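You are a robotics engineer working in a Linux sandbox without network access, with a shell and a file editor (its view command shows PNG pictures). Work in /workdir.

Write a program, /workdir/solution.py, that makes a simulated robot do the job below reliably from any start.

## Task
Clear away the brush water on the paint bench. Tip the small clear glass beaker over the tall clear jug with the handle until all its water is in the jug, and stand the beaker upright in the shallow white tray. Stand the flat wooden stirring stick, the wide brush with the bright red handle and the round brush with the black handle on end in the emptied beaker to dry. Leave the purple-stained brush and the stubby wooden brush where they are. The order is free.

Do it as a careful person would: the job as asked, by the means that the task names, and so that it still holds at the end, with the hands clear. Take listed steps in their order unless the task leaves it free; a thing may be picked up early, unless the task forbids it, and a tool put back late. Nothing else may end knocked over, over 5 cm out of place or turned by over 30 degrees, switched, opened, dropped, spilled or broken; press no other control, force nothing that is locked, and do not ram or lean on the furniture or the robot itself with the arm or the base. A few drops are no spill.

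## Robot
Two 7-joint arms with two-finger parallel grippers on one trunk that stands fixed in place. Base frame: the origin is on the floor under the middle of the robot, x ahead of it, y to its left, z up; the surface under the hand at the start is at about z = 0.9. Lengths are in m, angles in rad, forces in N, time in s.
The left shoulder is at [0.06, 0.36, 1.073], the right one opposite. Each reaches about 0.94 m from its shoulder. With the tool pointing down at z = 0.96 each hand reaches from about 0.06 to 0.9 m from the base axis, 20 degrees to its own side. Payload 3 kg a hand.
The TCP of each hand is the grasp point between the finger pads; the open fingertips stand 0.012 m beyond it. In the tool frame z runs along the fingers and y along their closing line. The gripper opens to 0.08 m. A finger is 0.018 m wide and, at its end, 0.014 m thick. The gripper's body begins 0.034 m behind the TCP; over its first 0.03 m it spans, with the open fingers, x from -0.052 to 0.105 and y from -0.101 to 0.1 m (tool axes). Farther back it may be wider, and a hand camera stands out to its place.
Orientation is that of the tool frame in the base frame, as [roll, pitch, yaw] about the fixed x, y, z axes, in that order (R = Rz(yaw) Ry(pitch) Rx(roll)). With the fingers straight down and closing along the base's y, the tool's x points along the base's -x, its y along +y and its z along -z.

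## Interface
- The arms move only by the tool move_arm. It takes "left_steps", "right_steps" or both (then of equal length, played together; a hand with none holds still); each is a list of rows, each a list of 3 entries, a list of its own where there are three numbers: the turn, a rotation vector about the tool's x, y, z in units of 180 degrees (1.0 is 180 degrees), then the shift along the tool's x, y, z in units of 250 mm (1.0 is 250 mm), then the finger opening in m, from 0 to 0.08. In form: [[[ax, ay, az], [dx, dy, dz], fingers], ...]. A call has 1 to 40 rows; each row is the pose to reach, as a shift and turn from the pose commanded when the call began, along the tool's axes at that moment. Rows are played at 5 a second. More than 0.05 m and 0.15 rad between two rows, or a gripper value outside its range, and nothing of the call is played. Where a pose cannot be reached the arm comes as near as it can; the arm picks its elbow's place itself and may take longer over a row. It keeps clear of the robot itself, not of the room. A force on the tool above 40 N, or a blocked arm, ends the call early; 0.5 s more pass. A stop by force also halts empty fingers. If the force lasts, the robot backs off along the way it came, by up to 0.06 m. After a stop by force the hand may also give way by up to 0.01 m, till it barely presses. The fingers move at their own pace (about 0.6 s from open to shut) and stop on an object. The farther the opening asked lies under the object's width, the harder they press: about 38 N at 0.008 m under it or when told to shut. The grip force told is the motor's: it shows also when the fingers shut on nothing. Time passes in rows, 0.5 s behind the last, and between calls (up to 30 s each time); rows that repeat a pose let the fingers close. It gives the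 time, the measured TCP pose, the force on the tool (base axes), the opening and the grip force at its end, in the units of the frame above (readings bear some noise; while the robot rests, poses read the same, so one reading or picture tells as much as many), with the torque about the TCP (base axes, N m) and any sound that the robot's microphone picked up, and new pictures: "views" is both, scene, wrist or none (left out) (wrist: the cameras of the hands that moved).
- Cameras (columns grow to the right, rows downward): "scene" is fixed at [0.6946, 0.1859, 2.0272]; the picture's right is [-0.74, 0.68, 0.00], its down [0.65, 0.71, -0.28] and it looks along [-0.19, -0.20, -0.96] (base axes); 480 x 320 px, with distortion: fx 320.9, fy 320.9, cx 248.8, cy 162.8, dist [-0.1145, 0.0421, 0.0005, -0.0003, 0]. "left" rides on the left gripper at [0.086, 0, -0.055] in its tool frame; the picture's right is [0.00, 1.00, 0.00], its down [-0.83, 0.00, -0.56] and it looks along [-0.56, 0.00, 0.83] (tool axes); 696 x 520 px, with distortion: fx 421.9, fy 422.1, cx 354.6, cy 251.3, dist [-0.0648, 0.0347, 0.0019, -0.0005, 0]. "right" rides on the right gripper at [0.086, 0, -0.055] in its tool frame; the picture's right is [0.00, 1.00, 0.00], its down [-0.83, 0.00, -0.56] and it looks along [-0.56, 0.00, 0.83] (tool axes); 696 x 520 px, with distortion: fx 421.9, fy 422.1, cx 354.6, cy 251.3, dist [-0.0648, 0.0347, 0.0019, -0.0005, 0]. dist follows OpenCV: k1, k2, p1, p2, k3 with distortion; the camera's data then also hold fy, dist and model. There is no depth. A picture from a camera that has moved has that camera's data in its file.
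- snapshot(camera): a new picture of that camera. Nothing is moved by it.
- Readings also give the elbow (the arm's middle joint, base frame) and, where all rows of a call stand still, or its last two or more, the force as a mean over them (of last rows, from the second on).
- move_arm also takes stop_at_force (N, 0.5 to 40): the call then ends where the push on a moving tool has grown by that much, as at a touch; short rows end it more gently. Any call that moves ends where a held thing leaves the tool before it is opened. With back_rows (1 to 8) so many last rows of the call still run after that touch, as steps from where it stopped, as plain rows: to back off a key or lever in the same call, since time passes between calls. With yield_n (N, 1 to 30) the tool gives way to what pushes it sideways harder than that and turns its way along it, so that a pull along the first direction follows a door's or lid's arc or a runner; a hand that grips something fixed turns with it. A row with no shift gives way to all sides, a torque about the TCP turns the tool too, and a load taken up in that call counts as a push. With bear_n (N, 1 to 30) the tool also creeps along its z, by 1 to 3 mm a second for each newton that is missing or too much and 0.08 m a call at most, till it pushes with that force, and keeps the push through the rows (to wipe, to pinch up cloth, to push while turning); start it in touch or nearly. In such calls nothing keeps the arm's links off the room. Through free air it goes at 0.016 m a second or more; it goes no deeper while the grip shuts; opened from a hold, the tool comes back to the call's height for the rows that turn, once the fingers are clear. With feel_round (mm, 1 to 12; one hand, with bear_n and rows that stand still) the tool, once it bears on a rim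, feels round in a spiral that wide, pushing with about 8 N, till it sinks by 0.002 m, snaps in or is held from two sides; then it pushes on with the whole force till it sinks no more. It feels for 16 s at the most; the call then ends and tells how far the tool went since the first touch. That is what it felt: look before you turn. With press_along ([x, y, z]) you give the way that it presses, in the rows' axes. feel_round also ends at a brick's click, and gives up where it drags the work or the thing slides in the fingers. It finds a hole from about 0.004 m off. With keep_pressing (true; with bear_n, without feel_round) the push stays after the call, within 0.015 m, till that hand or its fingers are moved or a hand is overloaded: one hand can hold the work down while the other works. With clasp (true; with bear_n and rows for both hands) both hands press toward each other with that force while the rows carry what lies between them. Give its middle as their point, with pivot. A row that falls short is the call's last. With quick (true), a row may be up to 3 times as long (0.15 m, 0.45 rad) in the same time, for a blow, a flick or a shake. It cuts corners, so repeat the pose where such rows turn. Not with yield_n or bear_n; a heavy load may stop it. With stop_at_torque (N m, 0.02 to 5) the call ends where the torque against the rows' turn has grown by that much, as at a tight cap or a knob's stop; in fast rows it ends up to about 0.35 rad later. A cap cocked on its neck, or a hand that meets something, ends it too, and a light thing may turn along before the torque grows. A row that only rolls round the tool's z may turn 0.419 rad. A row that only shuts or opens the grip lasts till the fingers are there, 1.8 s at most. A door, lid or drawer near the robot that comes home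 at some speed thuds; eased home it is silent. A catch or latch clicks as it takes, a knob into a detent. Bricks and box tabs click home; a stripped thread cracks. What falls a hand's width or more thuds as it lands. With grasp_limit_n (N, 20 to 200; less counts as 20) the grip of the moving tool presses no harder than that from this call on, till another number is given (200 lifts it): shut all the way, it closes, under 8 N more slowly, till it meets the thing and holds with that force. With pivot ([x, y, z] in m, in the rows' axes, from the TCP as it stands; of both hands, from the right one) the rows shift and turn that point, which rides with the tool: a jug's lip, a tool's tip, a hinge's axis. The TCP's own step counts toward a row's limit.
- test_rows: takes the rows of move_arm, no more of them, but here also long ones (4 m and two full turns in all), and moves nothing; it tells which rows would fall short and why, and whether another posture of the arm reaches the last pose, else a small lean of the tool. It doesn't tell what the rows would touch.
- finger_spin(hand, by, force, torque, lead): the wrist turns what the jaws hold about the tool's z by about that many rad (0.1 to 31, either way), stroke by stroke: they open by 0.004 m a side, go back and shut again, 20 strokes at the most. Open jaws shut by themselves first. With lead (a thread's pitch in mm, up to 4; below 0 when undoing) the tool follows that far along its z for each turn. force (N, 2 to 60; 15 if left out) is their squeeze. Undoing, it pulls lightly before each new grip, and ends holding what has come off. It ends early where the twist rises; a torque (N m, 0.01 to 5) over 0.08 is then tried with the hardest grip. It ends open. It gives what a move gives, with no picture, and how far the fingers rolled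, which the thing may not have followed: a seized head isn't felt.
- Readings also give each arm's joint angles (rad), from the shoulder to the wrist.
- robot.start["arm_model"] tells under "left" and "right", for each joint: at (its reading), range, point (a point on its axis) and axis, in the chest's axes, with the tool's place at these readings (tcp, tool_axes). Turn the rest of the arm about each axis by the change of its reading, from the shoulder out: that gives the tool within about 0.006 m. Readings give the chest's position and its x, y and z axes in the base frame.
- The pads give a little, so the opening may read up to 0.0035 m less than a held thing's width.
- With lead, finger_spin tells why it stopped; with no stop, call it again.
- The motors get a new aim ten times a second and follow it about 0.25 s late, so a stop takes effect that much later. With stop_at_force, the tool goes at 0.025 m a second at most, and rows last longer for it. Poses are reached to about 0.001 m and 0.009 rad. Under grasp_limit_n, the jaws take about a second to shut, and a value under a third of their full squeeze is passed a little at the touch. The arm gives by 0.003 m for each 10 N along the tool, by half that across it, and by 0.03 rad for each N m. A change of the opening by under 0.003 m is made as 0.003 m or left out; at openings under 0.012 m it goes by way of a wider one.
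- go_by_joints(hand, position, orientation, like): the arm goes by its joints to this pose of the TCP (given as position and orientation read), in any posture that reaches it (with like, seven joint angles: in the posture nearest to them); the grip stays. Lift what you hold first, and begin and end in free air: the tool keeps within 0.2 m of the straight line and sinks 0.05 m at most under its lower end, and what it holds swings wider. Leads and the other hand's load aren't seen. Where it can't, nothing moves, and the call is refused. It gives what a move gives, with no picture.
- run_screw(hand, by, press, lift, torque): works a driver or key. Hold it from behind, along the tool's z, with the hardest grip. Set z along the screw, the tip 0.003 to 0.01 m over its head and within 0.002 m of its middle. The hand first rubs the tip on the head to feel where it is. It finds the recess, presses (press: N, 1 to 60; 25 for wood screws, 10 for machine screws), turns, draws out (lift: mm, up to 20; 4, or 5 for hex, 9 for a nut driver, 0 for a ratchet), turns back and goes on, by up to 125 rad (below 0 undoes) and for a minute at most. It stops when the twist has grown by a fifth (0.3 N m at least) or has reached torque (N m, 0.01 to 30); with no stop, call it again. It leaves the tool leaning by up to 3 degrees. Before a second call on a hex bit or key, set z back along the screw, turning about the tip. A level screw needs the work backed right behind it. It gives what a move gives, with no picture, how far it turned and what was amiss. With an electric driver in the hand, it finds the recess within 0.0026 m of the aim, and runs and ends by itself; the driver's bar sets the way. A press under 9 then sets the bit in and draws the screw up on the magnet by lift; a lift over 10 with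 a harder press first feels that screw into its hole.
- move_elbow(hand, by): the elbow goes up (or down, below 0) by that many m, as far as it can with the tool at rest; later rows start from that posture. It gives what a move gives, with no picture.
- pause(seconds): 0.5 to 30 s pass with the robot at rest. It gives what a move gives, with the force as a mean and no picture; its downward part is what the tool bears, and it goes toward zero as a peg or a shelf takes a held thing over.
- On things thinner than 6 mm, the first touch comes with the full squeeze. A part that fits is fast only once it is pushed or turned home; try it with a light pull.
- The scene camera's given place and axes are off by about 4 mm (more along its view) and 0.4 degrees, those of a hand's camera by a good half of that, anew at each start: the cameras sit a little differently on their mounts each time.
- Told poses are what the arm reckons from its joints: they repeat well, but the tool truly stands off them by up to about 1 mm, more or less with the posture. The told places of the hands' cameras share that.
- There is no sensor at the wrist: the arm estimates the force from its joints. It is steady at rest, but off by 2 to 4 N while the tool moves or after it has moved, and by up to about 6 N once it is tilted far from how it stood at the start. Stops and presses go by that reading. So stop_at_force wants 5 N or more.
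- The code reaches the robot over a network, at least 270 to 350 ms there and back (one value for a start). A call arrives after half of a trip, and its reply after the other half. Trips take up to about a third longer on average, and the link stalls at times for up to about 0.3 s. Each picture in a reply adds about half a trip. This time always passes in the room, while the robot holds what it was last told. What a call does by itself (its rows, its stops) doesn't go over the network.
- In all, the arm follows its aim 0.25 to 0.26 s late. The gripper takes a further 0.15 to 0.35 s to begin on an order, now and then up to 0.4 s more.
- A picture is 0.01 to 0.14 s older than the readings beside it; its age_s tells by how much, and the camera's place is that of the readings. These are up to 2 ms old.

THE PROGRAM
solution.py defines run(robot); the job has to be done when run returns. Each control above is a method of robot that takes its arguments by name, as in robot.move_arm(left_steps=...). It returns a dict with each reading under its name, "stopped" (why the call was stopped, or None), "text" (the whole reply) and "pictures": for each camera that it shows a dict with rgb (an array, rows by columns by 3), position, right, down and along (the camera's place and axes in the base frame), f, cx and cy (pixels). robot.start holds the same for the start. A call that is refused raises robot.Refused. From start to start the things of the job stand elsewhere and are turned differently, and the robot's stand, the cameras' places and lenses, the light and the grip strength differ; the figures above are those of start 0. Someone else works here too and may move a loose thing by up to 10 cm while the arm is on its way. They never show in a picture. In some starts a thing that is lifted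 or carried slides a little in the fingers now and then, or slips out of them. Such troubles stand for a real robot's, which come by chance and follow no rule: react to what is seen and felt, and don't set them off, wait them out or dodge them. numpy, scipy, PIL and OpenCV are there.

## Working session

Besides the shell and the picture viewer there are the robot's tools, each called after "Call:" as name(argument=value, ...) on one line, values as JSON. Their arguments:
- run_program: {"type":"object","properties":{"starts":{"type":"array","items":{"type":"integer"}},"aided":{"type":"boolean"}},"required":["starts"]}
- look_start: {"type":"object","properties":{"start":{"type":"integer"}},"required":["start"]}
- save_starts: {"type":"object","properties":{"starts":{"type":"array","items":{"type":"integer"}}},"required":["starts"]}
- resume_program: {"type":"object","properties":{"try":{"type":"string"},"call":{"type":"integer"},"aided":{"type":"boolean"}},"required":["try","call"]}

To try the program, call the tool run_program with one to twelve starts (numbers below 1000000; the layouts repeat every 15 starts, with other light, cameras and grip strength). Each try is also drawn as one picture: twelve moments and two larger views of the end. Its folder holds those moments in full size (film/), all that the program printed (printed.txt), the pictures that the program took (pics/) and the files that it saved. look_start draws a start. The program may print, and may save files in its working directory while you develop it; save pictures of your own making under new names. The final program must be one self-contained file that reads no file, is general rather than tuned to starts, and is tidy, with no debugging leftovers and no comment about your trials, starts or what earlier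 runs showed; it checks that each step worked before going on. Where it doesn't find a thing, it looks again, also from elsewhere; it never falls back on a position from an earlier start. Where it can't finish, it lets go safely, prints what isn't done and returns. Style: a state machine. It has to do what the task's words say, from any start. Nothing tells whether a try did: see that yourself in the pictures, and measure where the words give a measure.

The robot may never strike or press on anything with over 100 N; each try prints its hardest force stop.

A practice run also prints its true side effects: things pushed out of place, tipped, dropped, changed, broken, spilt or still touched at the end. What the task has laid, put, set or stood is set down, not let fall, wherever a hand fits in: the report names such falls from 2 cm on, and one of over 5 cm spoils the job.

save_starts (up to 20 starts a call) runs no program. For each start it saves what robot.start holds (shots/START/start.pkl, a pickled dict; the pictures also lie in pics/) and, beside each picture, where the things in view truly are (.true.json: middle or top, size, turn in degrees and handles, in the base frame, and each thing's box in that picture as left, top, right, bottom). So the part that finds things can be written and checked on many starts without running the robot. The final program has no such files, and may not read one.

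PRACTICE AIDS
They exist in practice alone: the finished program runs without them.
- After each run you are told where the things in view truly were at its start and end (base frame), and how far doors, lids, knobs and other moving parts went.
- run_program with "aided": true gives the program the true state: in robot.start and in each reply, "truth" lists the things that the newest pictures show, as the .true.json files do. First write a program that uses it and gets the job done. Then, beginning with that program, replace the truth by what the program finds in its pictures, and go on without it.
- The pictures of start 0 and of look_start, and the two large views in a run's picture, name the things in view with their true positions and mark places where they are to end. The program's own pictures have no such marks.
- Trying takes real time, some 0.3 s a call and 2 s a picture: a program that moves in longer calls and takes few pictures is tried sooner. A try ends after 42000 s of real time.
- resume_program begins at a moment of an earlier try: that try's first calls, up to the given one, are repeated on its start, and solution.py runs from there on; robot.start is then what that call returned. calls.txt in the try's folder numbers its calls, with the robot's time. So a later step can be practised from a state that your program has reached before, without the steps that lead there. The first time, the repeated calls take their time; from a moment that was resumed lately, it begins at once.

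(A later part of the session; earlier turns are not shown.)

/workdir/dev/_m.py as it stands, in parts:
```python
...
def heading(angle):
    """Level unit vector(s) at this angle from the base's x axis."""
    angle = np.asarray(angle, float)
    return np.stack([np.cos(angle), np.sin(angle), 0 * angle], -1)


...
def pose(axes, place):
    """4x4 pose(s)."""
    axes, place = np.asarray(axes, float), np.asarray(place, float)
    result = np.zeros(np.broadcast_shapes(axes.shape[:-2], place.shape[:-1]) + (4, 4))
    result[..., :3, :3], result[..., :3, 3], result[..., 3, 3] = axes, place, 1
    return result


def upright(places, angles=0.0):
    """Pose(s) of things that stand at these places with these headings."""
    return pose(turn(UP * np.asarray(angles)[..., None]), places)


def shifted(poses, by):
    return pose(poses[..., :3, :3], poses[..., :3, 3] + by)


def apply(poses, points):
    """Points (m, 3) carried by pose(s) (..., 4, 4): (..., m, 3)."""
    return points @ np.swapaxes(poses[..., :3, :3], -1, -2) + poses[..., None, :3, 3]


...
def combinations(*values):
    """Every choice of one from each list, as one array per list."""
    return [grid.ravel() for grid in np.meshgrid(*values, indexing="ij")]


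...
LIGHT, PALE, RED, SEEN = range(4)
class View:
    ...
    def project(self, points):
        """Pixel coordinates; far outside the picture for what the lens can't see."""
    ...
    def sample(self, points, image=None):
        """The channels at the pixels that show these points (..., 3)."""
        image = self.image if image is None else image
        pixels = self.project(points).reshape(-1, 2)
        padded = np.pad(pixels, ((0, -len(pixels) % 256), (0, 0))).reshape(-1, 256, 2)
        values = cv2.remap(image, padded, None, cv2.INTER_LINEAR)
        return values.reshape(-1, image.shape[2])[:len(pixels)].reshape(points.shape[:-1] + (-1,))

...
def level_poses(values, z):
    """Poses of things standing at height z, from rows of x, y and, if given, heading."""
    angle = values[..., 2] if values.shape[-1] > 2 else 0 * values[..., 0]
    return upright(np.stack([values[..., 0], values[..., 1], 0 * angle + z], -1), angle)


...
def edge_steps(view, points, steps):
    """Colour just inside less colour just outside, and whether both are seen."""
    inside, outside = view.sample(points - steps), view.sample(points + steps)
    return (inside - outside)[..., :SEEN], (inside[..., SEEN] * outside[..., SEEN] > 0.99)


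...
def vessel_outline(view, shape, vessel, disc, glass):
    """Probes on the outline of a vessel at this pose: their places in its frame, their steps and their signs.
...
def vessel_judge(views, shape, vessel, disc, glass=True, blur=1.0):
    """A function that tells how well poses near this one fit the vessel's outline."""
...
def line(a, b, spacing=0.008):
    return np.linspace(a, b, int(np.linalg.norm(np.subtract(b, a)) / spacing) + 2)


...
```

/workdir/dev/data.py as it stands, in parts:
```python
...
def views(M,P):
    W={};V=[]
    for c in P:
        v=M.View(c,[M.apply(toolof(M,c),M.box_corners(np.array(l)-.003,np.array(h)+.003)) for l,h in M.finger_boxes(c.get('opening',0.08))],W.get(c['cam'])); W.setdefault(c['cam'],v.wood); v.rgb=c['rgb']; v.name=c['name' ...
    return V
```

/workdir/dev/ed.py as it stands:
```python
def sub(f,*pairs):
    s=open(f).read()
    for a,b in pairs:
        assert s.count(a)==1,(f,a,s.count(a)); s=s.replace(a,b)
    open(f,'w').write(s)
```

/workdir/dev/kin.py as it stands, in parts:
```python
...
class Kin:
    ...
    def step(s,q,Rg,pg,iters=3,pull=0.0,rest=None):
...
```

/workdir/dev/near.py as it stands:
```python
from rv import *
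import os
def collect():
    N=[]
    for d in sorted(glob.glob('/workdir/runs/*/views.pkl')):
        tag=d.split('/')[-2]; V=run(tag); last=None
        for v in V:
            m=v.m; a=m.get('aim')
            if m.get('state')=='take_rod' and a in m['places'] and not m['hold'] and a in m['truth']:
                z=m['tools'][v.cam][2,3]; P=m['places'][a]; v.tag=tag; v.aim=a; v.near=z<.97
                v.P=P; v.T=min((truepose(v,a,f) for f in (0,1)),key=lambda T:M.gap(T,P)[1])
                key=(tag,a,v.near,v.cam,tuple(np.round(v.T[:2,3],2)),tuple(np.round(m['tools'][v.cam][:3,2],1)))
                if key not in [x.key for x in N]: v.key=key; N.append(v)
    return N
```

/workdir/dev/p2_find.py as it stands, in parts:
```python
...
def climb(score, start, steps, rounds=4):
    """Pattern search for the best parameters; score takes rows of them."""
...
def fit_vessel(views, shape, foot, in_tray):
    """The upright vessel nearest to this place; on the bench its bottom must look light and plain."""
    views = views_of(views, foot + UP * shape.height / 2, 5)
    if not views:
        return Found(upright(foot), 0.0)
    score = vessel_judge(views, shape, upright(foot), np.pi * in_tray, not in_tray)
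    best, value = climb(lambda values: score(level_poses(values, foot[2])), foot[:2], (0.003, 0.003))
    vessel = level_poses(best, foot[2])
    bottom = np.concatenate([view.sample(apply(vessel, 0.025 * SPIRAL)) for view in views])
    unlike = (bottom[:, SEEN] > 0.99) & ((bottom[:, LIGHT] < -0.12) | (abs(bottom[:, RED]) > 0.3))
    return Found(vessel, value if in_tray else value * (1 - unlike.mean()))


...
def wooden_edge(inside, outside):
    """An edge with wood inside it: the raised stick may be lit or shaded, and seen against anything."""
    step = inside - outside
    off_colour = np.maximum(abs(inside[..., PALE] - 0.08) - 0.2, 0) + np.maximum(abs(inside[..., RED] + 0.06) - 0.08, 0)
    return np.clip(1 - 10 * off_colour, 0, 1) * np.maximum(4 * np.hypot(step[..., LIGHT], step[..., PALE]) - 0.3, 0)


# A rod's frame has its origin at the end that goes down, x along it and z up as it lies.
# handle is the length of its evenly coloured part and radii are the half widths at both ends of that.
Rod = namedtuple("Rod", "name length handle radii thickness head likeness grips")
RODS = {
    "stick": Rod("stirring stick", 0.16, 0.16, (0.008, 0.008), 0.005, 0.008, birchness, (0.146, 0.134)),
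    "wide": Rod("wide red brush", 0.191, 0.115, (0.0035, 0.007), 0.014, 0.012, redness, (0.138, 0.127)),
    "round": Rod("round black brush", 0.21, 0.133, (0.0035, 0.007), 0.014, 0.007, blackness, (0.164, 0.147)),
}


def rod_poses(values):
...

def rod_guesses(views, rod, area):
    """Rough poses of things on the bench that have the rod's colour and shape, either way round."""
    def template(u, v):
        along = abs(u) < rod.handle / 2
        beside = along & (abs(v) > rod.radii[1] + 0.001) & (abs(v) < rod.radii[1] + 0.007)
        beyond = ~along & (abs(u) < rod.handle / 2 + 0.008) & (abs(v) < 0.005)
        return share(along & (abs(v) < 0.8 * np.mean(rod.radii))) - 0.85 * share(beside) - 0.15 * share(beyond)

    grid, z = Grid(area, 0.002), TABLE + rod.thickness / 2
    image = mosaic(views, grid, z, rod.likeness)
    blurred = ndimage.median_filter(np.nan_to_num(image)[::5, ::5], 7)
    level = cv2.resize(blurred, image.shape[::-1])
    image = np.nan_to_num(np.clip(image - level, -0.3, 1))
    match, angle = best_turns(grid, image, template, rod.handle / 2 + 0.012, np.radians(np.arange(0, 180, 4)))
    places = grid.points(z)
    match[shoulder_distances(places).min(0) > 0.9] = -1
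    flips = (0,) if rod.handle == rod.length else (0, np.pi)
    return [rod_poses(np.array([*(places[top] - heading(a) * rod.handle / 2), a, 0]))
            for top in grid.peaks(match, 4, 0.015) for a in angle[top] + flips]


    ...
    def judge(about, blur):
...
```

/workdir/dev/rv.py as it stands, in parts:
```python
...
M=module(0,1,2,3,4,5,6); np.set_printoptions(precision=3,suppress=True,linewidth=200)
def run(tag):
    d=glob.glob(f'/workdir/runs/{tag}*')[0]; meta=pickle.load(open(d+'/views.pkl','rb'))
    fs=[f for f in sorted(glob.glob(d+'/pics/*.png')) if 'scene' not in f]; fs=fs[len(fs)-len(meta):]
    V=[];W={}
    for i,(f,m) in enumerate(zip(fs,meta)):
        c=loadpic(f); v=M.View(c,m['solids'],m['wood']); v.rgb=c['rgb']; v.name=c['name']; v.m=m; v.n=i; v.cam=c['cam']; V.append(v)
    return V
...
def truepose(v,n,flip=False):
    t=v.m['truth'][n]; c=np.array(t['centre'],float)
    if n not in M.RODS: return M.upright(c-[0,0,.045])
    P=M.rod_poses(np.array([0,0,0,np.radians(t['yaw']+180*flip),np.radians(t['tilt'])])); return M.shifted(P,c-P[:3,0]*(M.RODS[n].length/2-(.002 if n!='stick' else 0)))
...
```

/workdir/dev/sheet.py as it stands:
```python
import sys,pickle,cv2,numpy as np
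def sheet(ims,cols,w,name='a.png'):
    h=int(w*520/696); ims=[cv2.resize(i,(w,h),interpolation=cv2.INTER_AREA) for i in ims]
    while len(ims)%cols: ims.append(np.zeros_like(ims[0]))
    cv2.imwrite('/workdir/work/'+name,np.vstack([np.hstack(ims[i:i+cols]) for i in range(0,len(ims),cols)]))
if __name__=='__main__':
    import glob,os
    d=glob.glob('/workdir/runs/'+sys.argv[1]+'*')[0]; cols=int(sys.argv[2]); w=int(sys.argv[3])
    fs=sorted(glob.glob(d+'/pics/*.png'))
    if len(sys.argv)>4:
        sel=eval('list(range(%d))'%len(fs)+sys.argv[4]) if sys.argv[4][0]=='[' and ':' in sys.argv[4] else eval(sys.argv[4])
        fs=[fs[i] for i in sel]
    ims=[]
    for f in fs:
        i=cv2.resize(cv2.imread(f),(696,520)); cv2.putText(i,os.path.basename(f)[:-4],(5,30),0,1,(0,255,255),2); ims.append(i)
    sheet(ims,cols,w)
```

View /workdir/work/a.png

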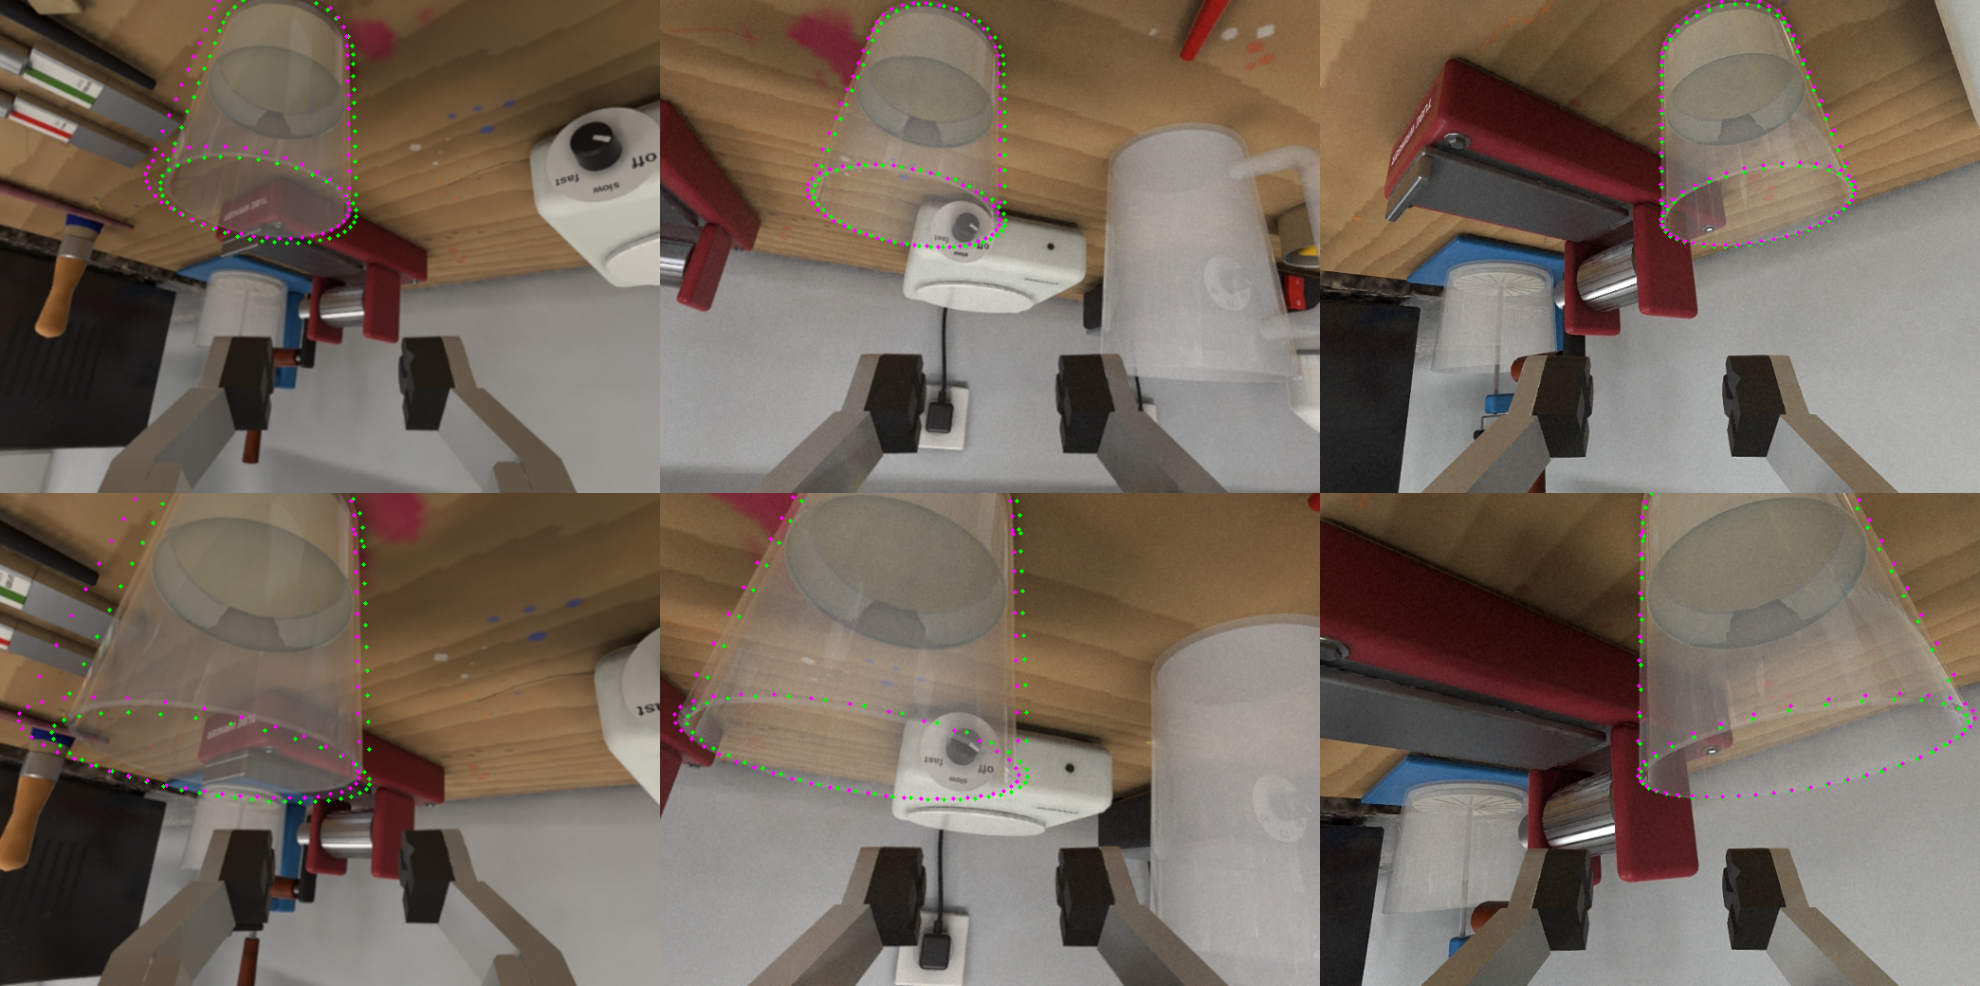

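```bash
cd /workdir/dev; cat > t24.py <<'E'
from rv import *
g=np.arange(-14,14.1,.7)/1000; D=np.column_stack(M.combinations(g,g))
for tag in ('011_start35','011_start44','011_start31','011_start36','011_start40','008_start0'):
    V=run(tag)
    for n in (10,11):
        v=V[n]; T=truepose(v,'beaker'); o=f'{tag[-2:]} {n} '
        for blur in (1,1.6,2.4):
            sc=M.vessel_judge([v],M.BEAKER,T,0,True,blur)(M.level_poses(T[:2,3]+D,.9)); i=sc.argmax(); far=np.linalg.norm(D-D[i],axis=1)>.006
            o+=f'| blur {blur}: {sc[i]:.2f} at {D[i]*1000} second {sc[far].max():.2f} '
        print(o)
E
python3 t24.py
```

```text
35 10 | blur 1: 0.52 at [-7.   2.8] second 0.40 | blur 1.6: 0.58 at [-6.3  2.1] second 0.42 | blur 2.4: 0.67 at [-3.5  3.5] second 0.55 
35 11 | blur 1: 0.48 at [ 1.4 -3.5] second 0.43 | blur 1.6: 0.50 at [ 2.1 -4.9] second 0.48 | blur 2.4: 0.55 at [ 2.8 -9.1] second 0.50 
44 10 | blur 1: 0.69 at [-0.  -2.1] second 0.41 | blur 1.6: 0.66 at [-0.7 -2.1] second 0.49 | blur 2.4: 0.65 at [-2.8 -2.8] second 0.58 
44 11 | blur 1: 0.50 at [ 1.4 -2.1] second 0.31 | blur 1.6: 0.49 at [ 0.7 -2.8] second 0.36 | blur 2.4: 0.47 at [ 0.7 -3.5] second 0.40 
31 10 | blur 1: 0.72 at [-2.1  1.4] second 0.33 | blur 1.6: 0.67 at [-2.8  1.4] second 0.39 | blur 2.4: 0.59 at [-4.2  2.1] second 0.44 
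31 11 | blur 1: 0.57 at [-0.7  0.7] second 0.34 | blur 1.6: 0.60 at [-1.4 -0. ] second 0.38 | blur 2.4: 0.62 at [-2.1  0.7] second 0.43 
36 10 | blur 1: 0.81 at [-0.  -2.1] second 0.40 | blur 1.6: 0.78 at [-1.4 -1.4] second 0.50 | blur 2.4: 0.74 at [-2.8 -1.4] second 0.60 
36 11 | blur 1: 0.48 at [ 0.7 -0.7] second 0.34 | blur 1.6: 0.49 at [-0.  -0.7] second 0.38 | blur 2.4: 0.44 at [-1.4 -1.4] second 0.41 
40 10 | blur 1: 0.89 at [ 0.7 -0. ] second 0.38 | blur 1.6: 0.88 at [-0.7 -0. ] second 0.58 | blur 2.4: 0.88 at [-1.4  0.7] second 0.67 
40 11 | blur 1: 0.78 at [ 1.4 -0. ] second 0.36 | blur 1.6: 0.79 at [ 0.7 -0.7] second 0.45 | blur 2.4: 0.71 at [0.7 0.7] second 0.47 
t0 10 | blur 1: 0.74 at [-4.2 -1.4] second 0.20 | blur 1.6: 0.70 at [-4.9 -2.1] second 0.29 | blur 2.4: 0.62 at [-6.3 -2.1] second 0.37 
t0 11 | blur 1: 0.59 at [-3.5 -1.4] second 0.26 | blur 1.6: 0.60 at [-3.5 -1.4] second 0.31 | blur 2.4: 0.58 at [-4.9 -0.7] second 0.38 
```

```bash
cd /workdir/dev; cat > t25.py <<'E'
from rv import *
V=run('011_start35'); v=V[10]; T=truepose(v,'beaker'); ims=[]
for d in ((1.5,-4),(-7,2.8)):
    P=M.shifted(T,np.array([*d,0])/1000); pl,st,sg=M.vessel_outline(v,M.BEAKER,P,0,True); pts=M.apply(P,pl); step,both=M.edge_steps(v,pts,st); val=np.tanh(step@M.GLASSY/.14)
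    im=cv2.resize(v.rgb[...,::-1],None,fx=3,fy=3,interpolation=cv2.INTER_CUBIC)
    for p,x,b in zip(v.project(pts),val,both):
        if b: cv2.circle(im,tuple(((p+.5)*3).astype(int)),3,(0,int(128+127*x),int(128-127*x)),-1)
    ims.append(im[:850,400:1200]); print((val*both).sum()/both.sum())
g=np.clip(128+200*(v.image[...,:3]@M.GLASSY-.2),0,255).astype(np.uint8); g=cv2.resize(g,None,fx=3,fy=3,interpolation=cv2.INTER_CUBIC)
ims.append(np.repeat(g[:850,400:1200,None],3,2)); cv2.imwrite('/workdir/work/a.png',np.hstack(ims)[:, :, :])
E
python3 t25.py
```

```text
0.33976687616417334
0.512878623034295
```

View /workdir/work/a.png

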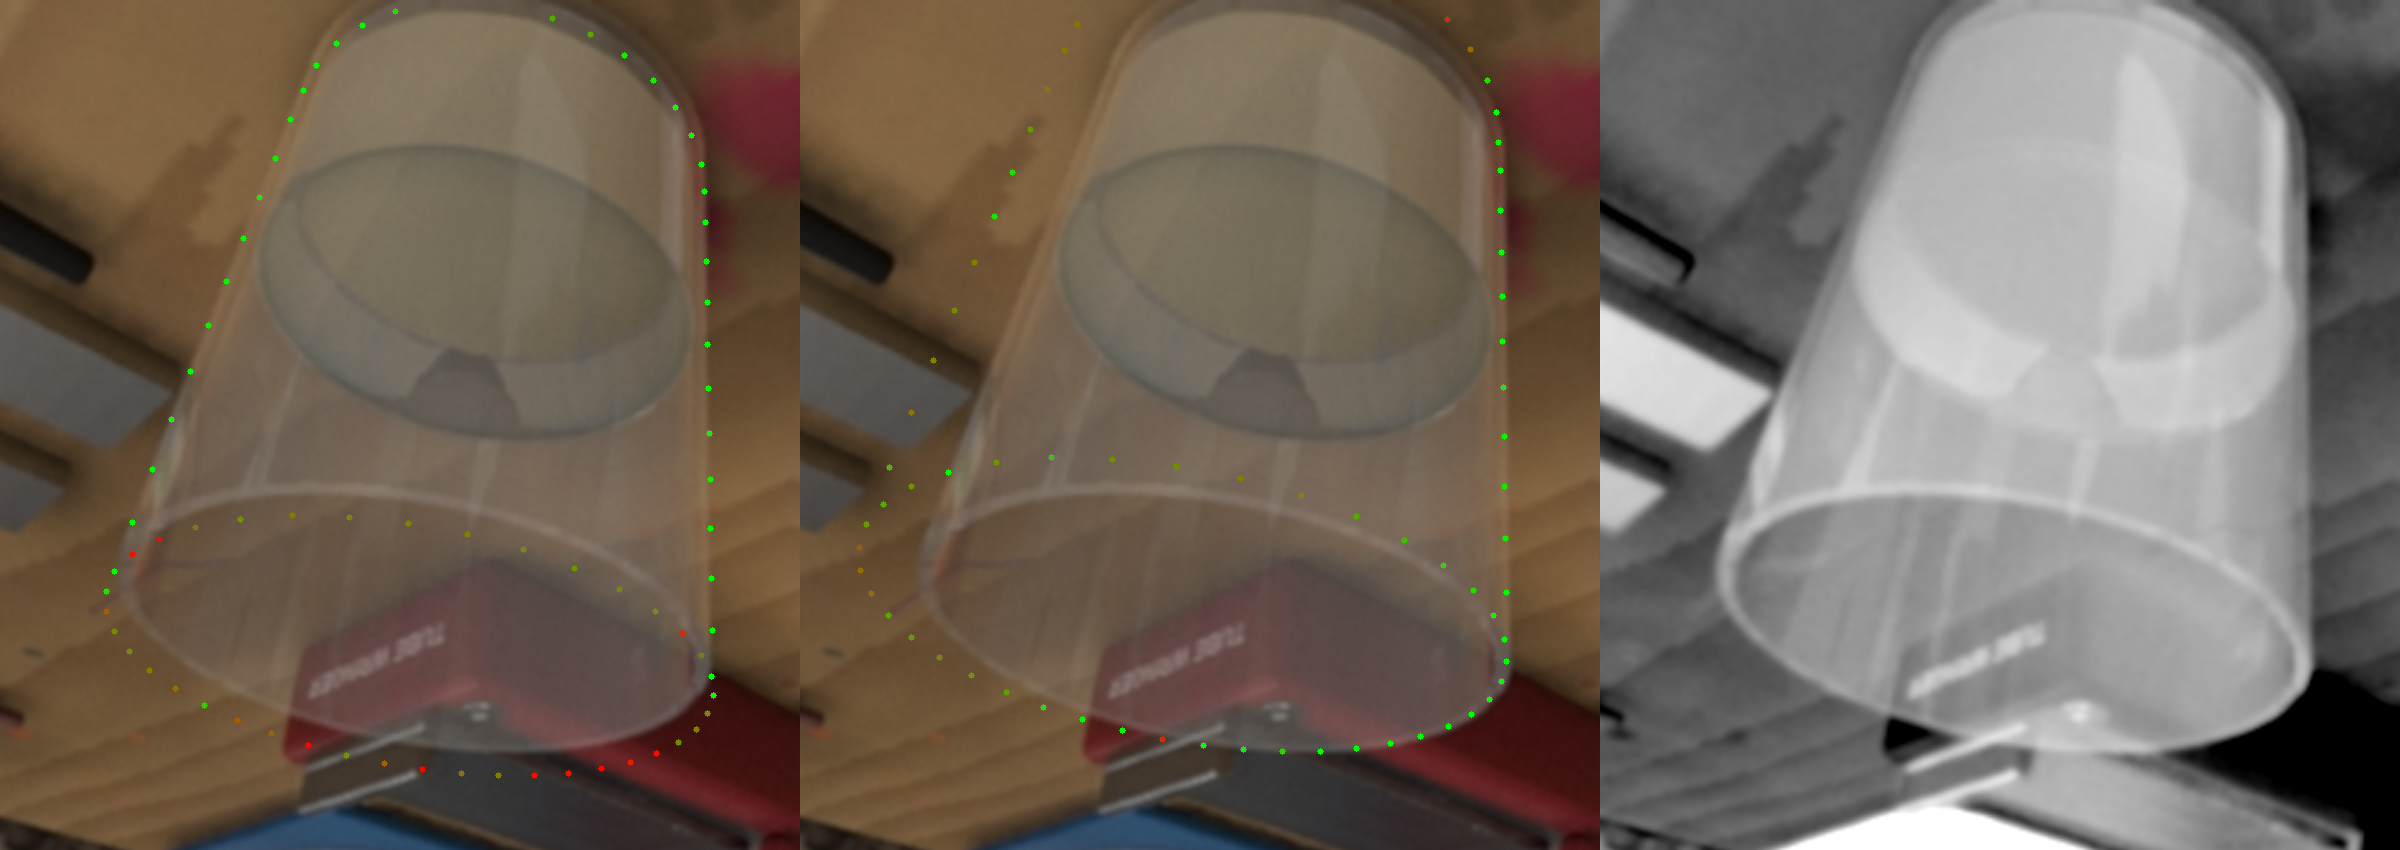

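```bash
cd /workdir/dev; cat > ev2.py <<'E'
# vessel refits on all stored close views
from rv import *
out=[]
for d in sorted(glob.glob('/workdir/runs/011*/views.pkl')):
    tag=d.split('/')[-2]; V=run(tag)
    for v in V:
        m=v.m; st=m['state']; t=m['truth']
        if st=='take_beaker': n='beaker'
        elif st=='pour': n='jug'
        elif st in('stand_rod','inspect') or (st=='place_beaker' and not m['hold']): n='beaker'
        else: continue
        c=np.array(t[n]['centre']); c=c-.022*M.heading(np.radians(t[n]['yaw']))*(n=='jug'); S=M.JUG if n=='jug' else M.BEAKER
        tray=n=='beaker' and st!='take_beaker'; foot=np.array([*c[:2],.9+.004*tray]); r=[]
        for k in range(3):
            f=M.fit_vessel([v],S,foot+.005*M.heading(2.1*k+1),tray); r.append((f.score,*(f.pose[:2,3]-c[:2])*1000))
        neg=max(M.fit_vessel([v],S,foot+.04*M.heading(2.1*k+1),tray).score for k in range(3))
        out.append((st,tag[-2:],v.n,v.cam,np.array(r),neg))
for st in ('take_beaker','pour','place_beaker','stand_rod','inspect'):
    R=[o for o in out if o[0]==st]; A=np.concatenate([o[4] for o in R]); ok=A[:,0]>.3; e=np.hypot(*A[ok,1:].T)
    print(st,len(R),'score pct',np.percentile(A[:,0],[0,10,25,50]).round(2),'err pct',np.percentile(e,[50,75,90,100]).round(1),'neg',np.percentile([o[5] for o in R],[50,90,100]).round(2))
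    if st=='take_beaker':
        for o in R: print('    ',o[1:4],o[4].round(2).ravel(),round(o[5],2))
E
export OMP_NUM_THREADS=1; python3 ev2.py; python3 - <<'E'
from ed import sub
sub('p2_find.py',('''    """The upright vessel nearest to this place; on the bench its bottom must look light and plain."""
''','''    """The upright vessel nearest to this place; on the bench its bottom must look light and plain.

    A camera may sit a little higher or lower than it is told to, so the height gives a little too.
    """
    def score(shifts):
        return judge(upright(foot + shifts)) - 15 * abs(shifts[:, 2])

'''),('''    score = vessel_judge(views, shape, upright(foot), np.pi * in_tray, not in_tray)
    best, value = climb(lambda values: score(level_poses(values, foot[2])), foot[:2], (0.003, 0.003))
    vessel = level_poses(best, foot[2])
''','''    judge, steps = vessel_judge(views, shape, upright(foot), np.pi * in_tray, not in_tray), np.arange(-4, 5) * 0.002
    guesses = np.column_stack(combinations(steps, steps, steps[2:-2] * (not in_tray)))
    best, value = climb(score, guesses[np.argmax(score(guesses))], (0.002, 0.002, 0.002 * (not in_tray)), 3)
    vessel = upright(foot + best * (1, 1, 0))
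'''))
E
python3 ev2.py
```

```text
take_beaker 10 score pct [0.25 0.48 0.51 0.64] err pct [2.2 2.7 4.6 7.7] neg [0.19 0.26 0.31]
     ('31', 10, 'right') [ 0.72 -1.8   1.21  0.72 -1.62  1.33  0.72 -1.78  1.21] 0.24
     ('31', 11, 'right') [ 0.57 -0.67  0.83  0.56 -0.87  0.96  0.57 -0.66  0.83] 0.14
     ('35', 10, 'left') [ 0.52 -7.05  3.08  0.52 -6.5   2.08  0.37  2.34 -4.42] 0.25
     ('35', 11, 'left') [ 0.25  3.45  6.46  0.5   1.75 -3.92  0.49  1.97 -4.04] 0.21
     ('36', 10, 'right') [ 0.81 -0.3  -2.17  0.81 -0.12 -2.04  0.81 -0.28 -2.17] 0.21
     ('36', 11, 'right') [ 0.5   0.45 -1.04  0.39 -3.87  0.21  0.54  0.47 -1.04] 0.14
     ('40', 10, 'right') [ 0.89  0.83  0.08  0.89  0.63 -0.17  0.89  0.47  0.08] 0.17
     ('40', 11, 'right') [ 0.78  1.2  -0.29  0.79  1.   -0.17  0.79  1.22 -0.29] 0.31
     ('44', 10, 'left') [ 0.7   0.08 -2.54  0.7   0.25 -2.42  0.7   0.47 -2.54] 0.17
     ('44', 11, 'left') [ 0.51  0.83 -2.54  0.51  1.   -2.42  0.51  0.84 -2.54] 0.13
pour 30 score pct [0.   0.   0.31 0.44] err pct [ 3.4  4.2  4.7 10.4] neg [0.19 0.37 0.71]
place_beaker 10 score pct [0.68 0.69 0.71 0.75] err pct [1.9 2.6 3.7 4.1] neg [0.11 0.84 0.87]
stand_rod 22 score pct [0.   0.   0.   0.33] err pct [3.3 4.2 4.4 5. ] neg [0.1  0.89 0.92]
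inspect 22 score pct [0.55 0.61 0.66 0.73] err pct [2.8 3.4 4.2 6.7] neg [0.18 0.77 0.83]
take_beaker 10 score pct [0.4  0.51 0.59 0.71] err pct [2.3 2.5 3.7 4.8] neg [0.23 0.26 0.31]
     ('31', 10, 'right') [ 0.72 -1.8   1.21  0.72 -1.5   1.21  0.72 -1.66  1.08] 0.24
     ('31', 11, 'right') [ 0.59 -1.8   1.21  0.59 -2.    1.21  0.59 -1.66  1.08] 0.22
     ('35', 10, 'left') [ 0.79  1.2  -3.29  0.79  0.5  -2.79  0.8   1.34 -3.42] 0.25
     ('35', 11, 'left') [ 0.64  2.2  -4.29  0.65  2.   -4.29  0.49  1.84 -3.92] 0.22
     ('36', 10, 'right') [ 0.81 -0.3  -2.29  0.81  0.   -2.29  0.81 -0.16 -2.42] 0.22
     ('36', 11, 'right') [ 0.49  0.2  -1.29  0.4  -3.5   0.21  0.54  0.34 -0.92] 0.25
     ('40', 10, 'right') [ 0.89  0.7   0.21  0.89  0.5  -0.29  0.89  0.84  0.08] 0.26
     ('40', 11, 'right') [ 0.78  1.2  -0.29  0.78  1.   -0.29  0.78  1.34 -0.42] 0.31
     ('44', 10, 'left') [ 0.71  0.2  -2.29  0.7   0.5  -2.29  0.7   0.34 -2.42] 0.2
     ('44', 11, 'left') [ 0.52  0.2  -2.29  0.51  1.   -2.29  0.52  0.34 -2.42] 0.13
pour 30 score pct [0.   0.   0.32 0.44] err pct [ 3.1  4.5  5.1 10.8] neg [0.21 0.44 0.71]
place_beaker 10 score pct [0.68 0.69 0.72 0.75] err pct [2.  2.4 3.6 3.9] neg [0.73 0.85 0.87]
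stand_rod 22 score pct [0.   0.   0.   0.33] err pct [3.3 4.2 4.4 5.1] neg [0.12 0.87 0.92]
inspect 22 score pct [0.55 0.61 0.66 0.73] err pct [2.8 3.5 4.2 6.5] neg [0.19 0.56 0.8 ]
```

```bash
cd /workdir/dev; python3 - <<'E'
from ed import sub
sub('p2_find.py',('''# handle is the length of its evenly coloured part and radii are the half widths at both ends of that.
Rod = namedtuple("Rod", "name length handle radii thickness head likeness grips")
RODS = {
    "stick": Rod("stirring stick", 0.16, 0.16, (0.008, 0.008), 0.005, 0.008, birchness, (0.146, 0.134)),
    "wide": Rod("wide red brush", 0.191, 0.115, (0.0035, 0.007), 0.014, 0.012, redness, (0.138, 0.127)),
    "round": Rod("round black brush", 0.21, 0.133, (0.0035, 0.007), 0.014, 0.007, blackness, (0.164, 0.147)),
}
''','''# handle is the length of its evenly coloured part and radii are the half widths at both ends of that.
# grips are the places to hold it by, and ruddy is the middle of a red or brown stretch next to the ferrule.
Rod = namedtuple("Rod", "name length handle radii thickness head likeness grips ruddy")
RODS = {
    "stick": Rod("stirring stick", 0.16, 0.16, (0.008, 0.008), 0.005, 0.008, birchness, (0.146, 0.134), None),
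    "wide": Rod("wide red brush", 0.191, 0.115, (0.0035, 0.007), 0.014, 0.012, redness, (0.138, 0.127), 0.098),
    "round": Rod("round black brush", 0.21, 0.133, (0.0035, 0.007), 0.014, 0.007, blackness, (0.164, 0.147), 0.189),
}
'''),('''def rod_guesses(''','''def lies_there(view, rod, place):
    """Whether a picture from just above a lying rod shows its parts, as far as they are in view, in this pose."""
    def stretch(middle, aside=0.0):
        centre = np.array([middle, aside, 0.4 * rod.thickness])
        return view.sample(apply(place, line(centre - (0.009, 0, 0), centre + (0.009, 0, 0), 0.001)))

    def edged(middle):
        colours = [stretch(middle, side * rod.radii[0] * share) for side in (1, -1) for share in (0.6, 1.3)]
        return np.minimum(wooden_edge(*colours[:2]), wooden_edge(*colours[2:])), np.prod(colours, 0)[:, SEEN]

    if rod.ruddy is None:
        parts = [edged(middle) for middle in (0.018, rod.length / 2, rod.length - 0.018)]
        signs = [(edges > EDGY, seen) for edges, seen in parts]
        signs += [(edges <= EDGY, seen) for edges, seen in map(edged, (-0.018, rod.length + 0.018))]
    else:
        ruddy, ferrule = stretch(rod.ruddy), stretch(rod.handle + 0.02)
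        signs = [(ruddy[:, RED] > 0.15, ruddy[:, SEEN]), (ferrule[:, PALE] > 0.25, ferrule[:, SEEN])]
    return min([sign[seen > 0.99].mean() for sign, seen in signs if seen.mean() > 0.4],default=-1)


EDGY=0.15
def rod_guesses('''))
E
cat > ev3.py <<'E'
from near import *
N=collect(); N.sort(key=lambda v:(v.aim,v.near))
for v in N:
    if not v.near: continue
    n=v.aim; rod=M.RODS[n]
    for e in ((.05,.15,.3) if n=='stick' else (0,)):
        M.EDGY=e; o=f'{n:5} {v.tag[-2:]} {v.n:2} {e:.2f} believed {M.lies_there(v,rod,v.P):.1f} true {M.lies_there(v,rod,v.T):.1f} | '
        for d in ((.006,0),(-.006,0),(0,.003),(0,-.003),None,(.02,0),(-.02,0),(.03,0),(-.03,0),(.05,0),(-.05,0),(.09,0),(-.09,0),(0,.01),(0,-.01),(0,.02),(0,-.03),(.05,.05)):
            o+='| ' if d is None else f'{M.lies_there(v,rod,M.shifted(v.P,v.P[:3,:2]@d)):4.1f} '
        print(o)
E
python3 ev3.py
```

```text
round 31 35 0.00 believed 0.9 true 1.0 |  1.0  0.6  0.8  0.8 |  0.8  0.0  0.2  0.0  0.0  0.0  0.0  0.0  0.0  0.0  0.0  0.0  0.0 
round 35 35 0.00 believed 0.8 true 0.7 |  1.0  0.4  0.7  0.7 |  0.8  0.0  0.2  0.0  0.0  0.0  0.5  0.0  0.0  0.0  0.0  0.0  0.0 
round 36 44 0.00 believed 0.8 true 0.9 |  1.0  0.5  0.7  0.7 |  0.8  0.0  0.3  0.0  0.0  0.0  0.0  0.0  0.0  0.0  0.0  0.0  0.0 
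round 40 35 0.00 believed 1.0 true 1.0 |  0.8  0.9  0.9  0.9 |  0.2  0.1  0.1  0.0  0.0  0.0 -1.0  0.0  0.0  0.0  0.0  0.0 -1.0 
round 44 37 0.00 believed 0.8 true 0.8 |  1.0  0.5  0.6  0.8 |  0.8  0.0  0.2  0.0  0.0  0.0  0.0  0.0  0.0  0.0  0.0  0.0  0.0 
stick t0 21 0.05 believed 1.0 true 1.0 |  1.0  0.9  0.6  0.1 |  0.6  0.2  0.0  0.0  0.0  0.0  0.0  0.0  0.0  0.0  0.0  0.0  0.0 
stick t0 21 0.15 believed 1.0 true 1.0 |  1.0  1.0  0.5  0.0 |  0.5  0.3  0.0  0.0  0.0  0.0  0.0  0.0  0.0  0.0  0.0  0.0  0.0 
stick t0 21 0.30 believed 0.9 true 0.8 |  0.9  0.8  0.1  0.0 |  0.4  0.4  0.0  0.0  0.0  0.0  0.0  0.0  0.0  0.0  0.0  0.0  0.0 
stick t0 11 0.05 believed 1.0 true 1.0 |  1.0  0.9  0.4  0.0 |  0.6  0.1  0.0  0.0  0.0  0.0  0.0  0.0  0.0  0.0  0.0  0.0  0.0 
stick t0 11 0.15 believed 1.0 true 1.0 |  1.0  0.9  0.3  0.0 |  0.6  0.2  0.0  0.0  0.0  0.0  0.0  0.0  0.0  0.0  0.0  0.0  0.0 
stick t0 11 0.30 believed 0.9 true 0.9 |  1.0  0.8  0.0  0.0 |  0.5  0.3  0.1  0.0  0.0  0.0  0.0  0.0  0.0  0.0  0.0  0.0  0.0 
stick 31 23 0.05 believed 0.8 true 0.8 |  0.9  0.7  0.0  0.0 |  0.8  0.0  0.3  0.1  0.0  0.0  0.0  0.0  0.0  0.0  0.0  0.2  0.0 
stick 31 23 0.15 believed 0.8 true 0.7 |  0.7  0.8  0.0  0.0 |  0.8  0.0  0.2  0.3  0.0  0.0  0.0  0.0  0.0  0.0  0.0  0.1  0.0 
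stick 31 23 0.30 believed 0.2 true 0.6 |  0.5  0.3  0.0  0.0 |  0.7  0.1  0.2  0.5  0.0  0.2  0.0  0.0  0.0  0.0  0.0  0.0  0.0 
stick 35 23 0.05 believed 1.0 true 1.0 |  0.9  0.9  0.0  0.2 |  0.2  0.6  0.0  0.0  0.0  0.0  0.0  0.0  0.0  0.0  0.0  0.0 -1.0 
stick 35 23 0.15 believed 1.0 true 1.0 |  1.0  0.9  0.0  0.0 |  0.3  0.5  0.0  0.0  0.0  0.0  0.0  0.0  0.0  0.0  0.0  0.0 -1.0 
stick 35 23 0.30 believed 0.9 true 1.0 |  0.9  0.9  0.0  0.0 |  0.3  0.5  0.0  0.0  0.1  0.0  0.0  0.0  0.0  0.0  0.0  0.0 -1.0 
stick 36 23 0.05 believed 0.0 true 0.6 |  0.0  0.0  0.1  0.1 |  0.0  0.3  0.0  0.0  0.9  0.0  0.0  0.0  0.0  0.0  0.2  0.0 -1.0 
stick 36 23 0.15 believed 0.0 true 0.6 |  0.0  0.0  0.0  0.0 |  0.0  0.3  0.0  0.0  0.8  0.0  0.1  0.0  0.0  0.0  0.2  0.0 -1.0 
stick 36 23 0.30 believed 0.0 true 0.6 |  0.0  0.0  0.0  0.0 |  0.0  0.2  0.0  0.0  0.8  0.0  0.1  0.0  0.0  0.0  0.1  0.0 -1.0 
stick 40 23 0.05 believed 0.5 true 0.7 |  0.8  0.4  0.0  0.4 |  0.8  0.1  0.0  0.0  0.0  0.0  0.0  0.0  0.0  0.0  0.0  0.0  0.0 
stick 40 23 0.15 believed 0.7 true 0.8 |  0.9  0.5  0.0  0.0 |  0.5  0.3  0.0  0.1  0.0  0.0  0.0  0.0  0.0  0.0  0.0  0.0  0.0 
stick 40 23 0.30 believed 0.8 true 0.8 |  0.8  0.5  0.0  0.0 |  0.3  0.6  0.3  0.2  0.0  0.0  0.0  0.0  0.0  0.0  0.0  0.0  0.0 
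stick 44 23 0.05 believed 0.6 true 0.1 |  1.0  0.6  0.7  0.6 |  0.5  0.1  0.0  0.0  0.0  0.0  0.0  0.0  0.0  0.0  0.6  0.1  0.0 
stick 44 23 0.15 believed 0.8 true 0.0 |  1.0  0.8  0.1  0.2 |  0.5  0.1  0.0  0.0  0.0  0.0  0.0  0.0  0.0  0.0  0.5  0.1  0.0 
stick 44 23 0.30 believed 0.9 true 0.0 |  0.9  0.9  0.0  0.0 |  0.6  0.2  0.1  0.0  0.0  0.0  0.1  0.0  0.0  0.0  0.3  0.0  0.0 
stick 44 25 0.05 believed 1.0 true 0.8 |  0.7  1.0  0.7  0.2 |  0.0  0.8  0.0  0.0  0.0  0.0  0.0  0.0  0.0  0.0  0.0  0.0 -1.0 
stick 44 25 0.15 believed 1.0 true 0.8 |  0.7  1.0  0.3  0.0 |  0.0  0.8  0.0  0.0  0.0  0.0  0.0  0.0  0.0  0.0  0.0  0.0 -1.0 
stick 44 25 0.30 believed 1.0 true 0.3 |  0.8  1.0  0.0  0.0 |  0.1  0.7  0.0  0.0  0.0  0.0  0.0  0.0  0.0  0.0  0.0  0.0 -1.0 
wide  t0 27 0.00 believed 1.0 true 1.0 |  1.0  0.8  1.0  1.0 |  0.7  0.1  0.2  0.0  0.0  0.0  0.0 -1.0  0.0  0.0  0.0  0.0  0.0 
wide  31 29 0.00 believed 1.0 true 1.0 |  1.0  1.0  1.0  1.0 |  0.4  0.4  0.0  0.0  0.0  0.0  0.0  0.0  0.0  0.0  0.0  0.0  0.0 
wide  35 29 0.00 believed 1.0 true 1.0 |  1.0  1.0  1.0  1.0 |  0.3  0.6  0.0  0.1  0.0  0.0  0.0  0.0  0.0  0.0  0.0  0.0  0.0 
wide  36 36 0.00 believed 1.0 true 1.0 |  1.0  1.0  1.0  1.0 |  0.3  0.5  0.0  0.0  0.0  0.0  0.0  0.0  0.0  0.0  0.0  0.0 -1.0 
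wide  36 38 0.00 believed 1.0 true 1.0 |  1.0  1.0  1.0  1.0 |  0.5  0.3  0.0  0.0  0.0  0.0  0.0  0.0  0.0  0.0  1.0  0.0  0.0 
wide  40 29 0.00 believed 1.0 true 1.0 |  1.0  1.0  1.0  1.0 |  0.5  0.3  0.0  0.0  0.0  0.0  0.0  0.0  0.0  0.0  0.0  0.0  0.0 
wide  44 31 0.00 believed 1.0 true 1.0 |  1.0  1.0  1.0  1.0 |  0.4  0.5  0.0  0.0  0.0  0.0  0.0 -1.0  0.0  0.0  0.0  0.0  0.0 
```

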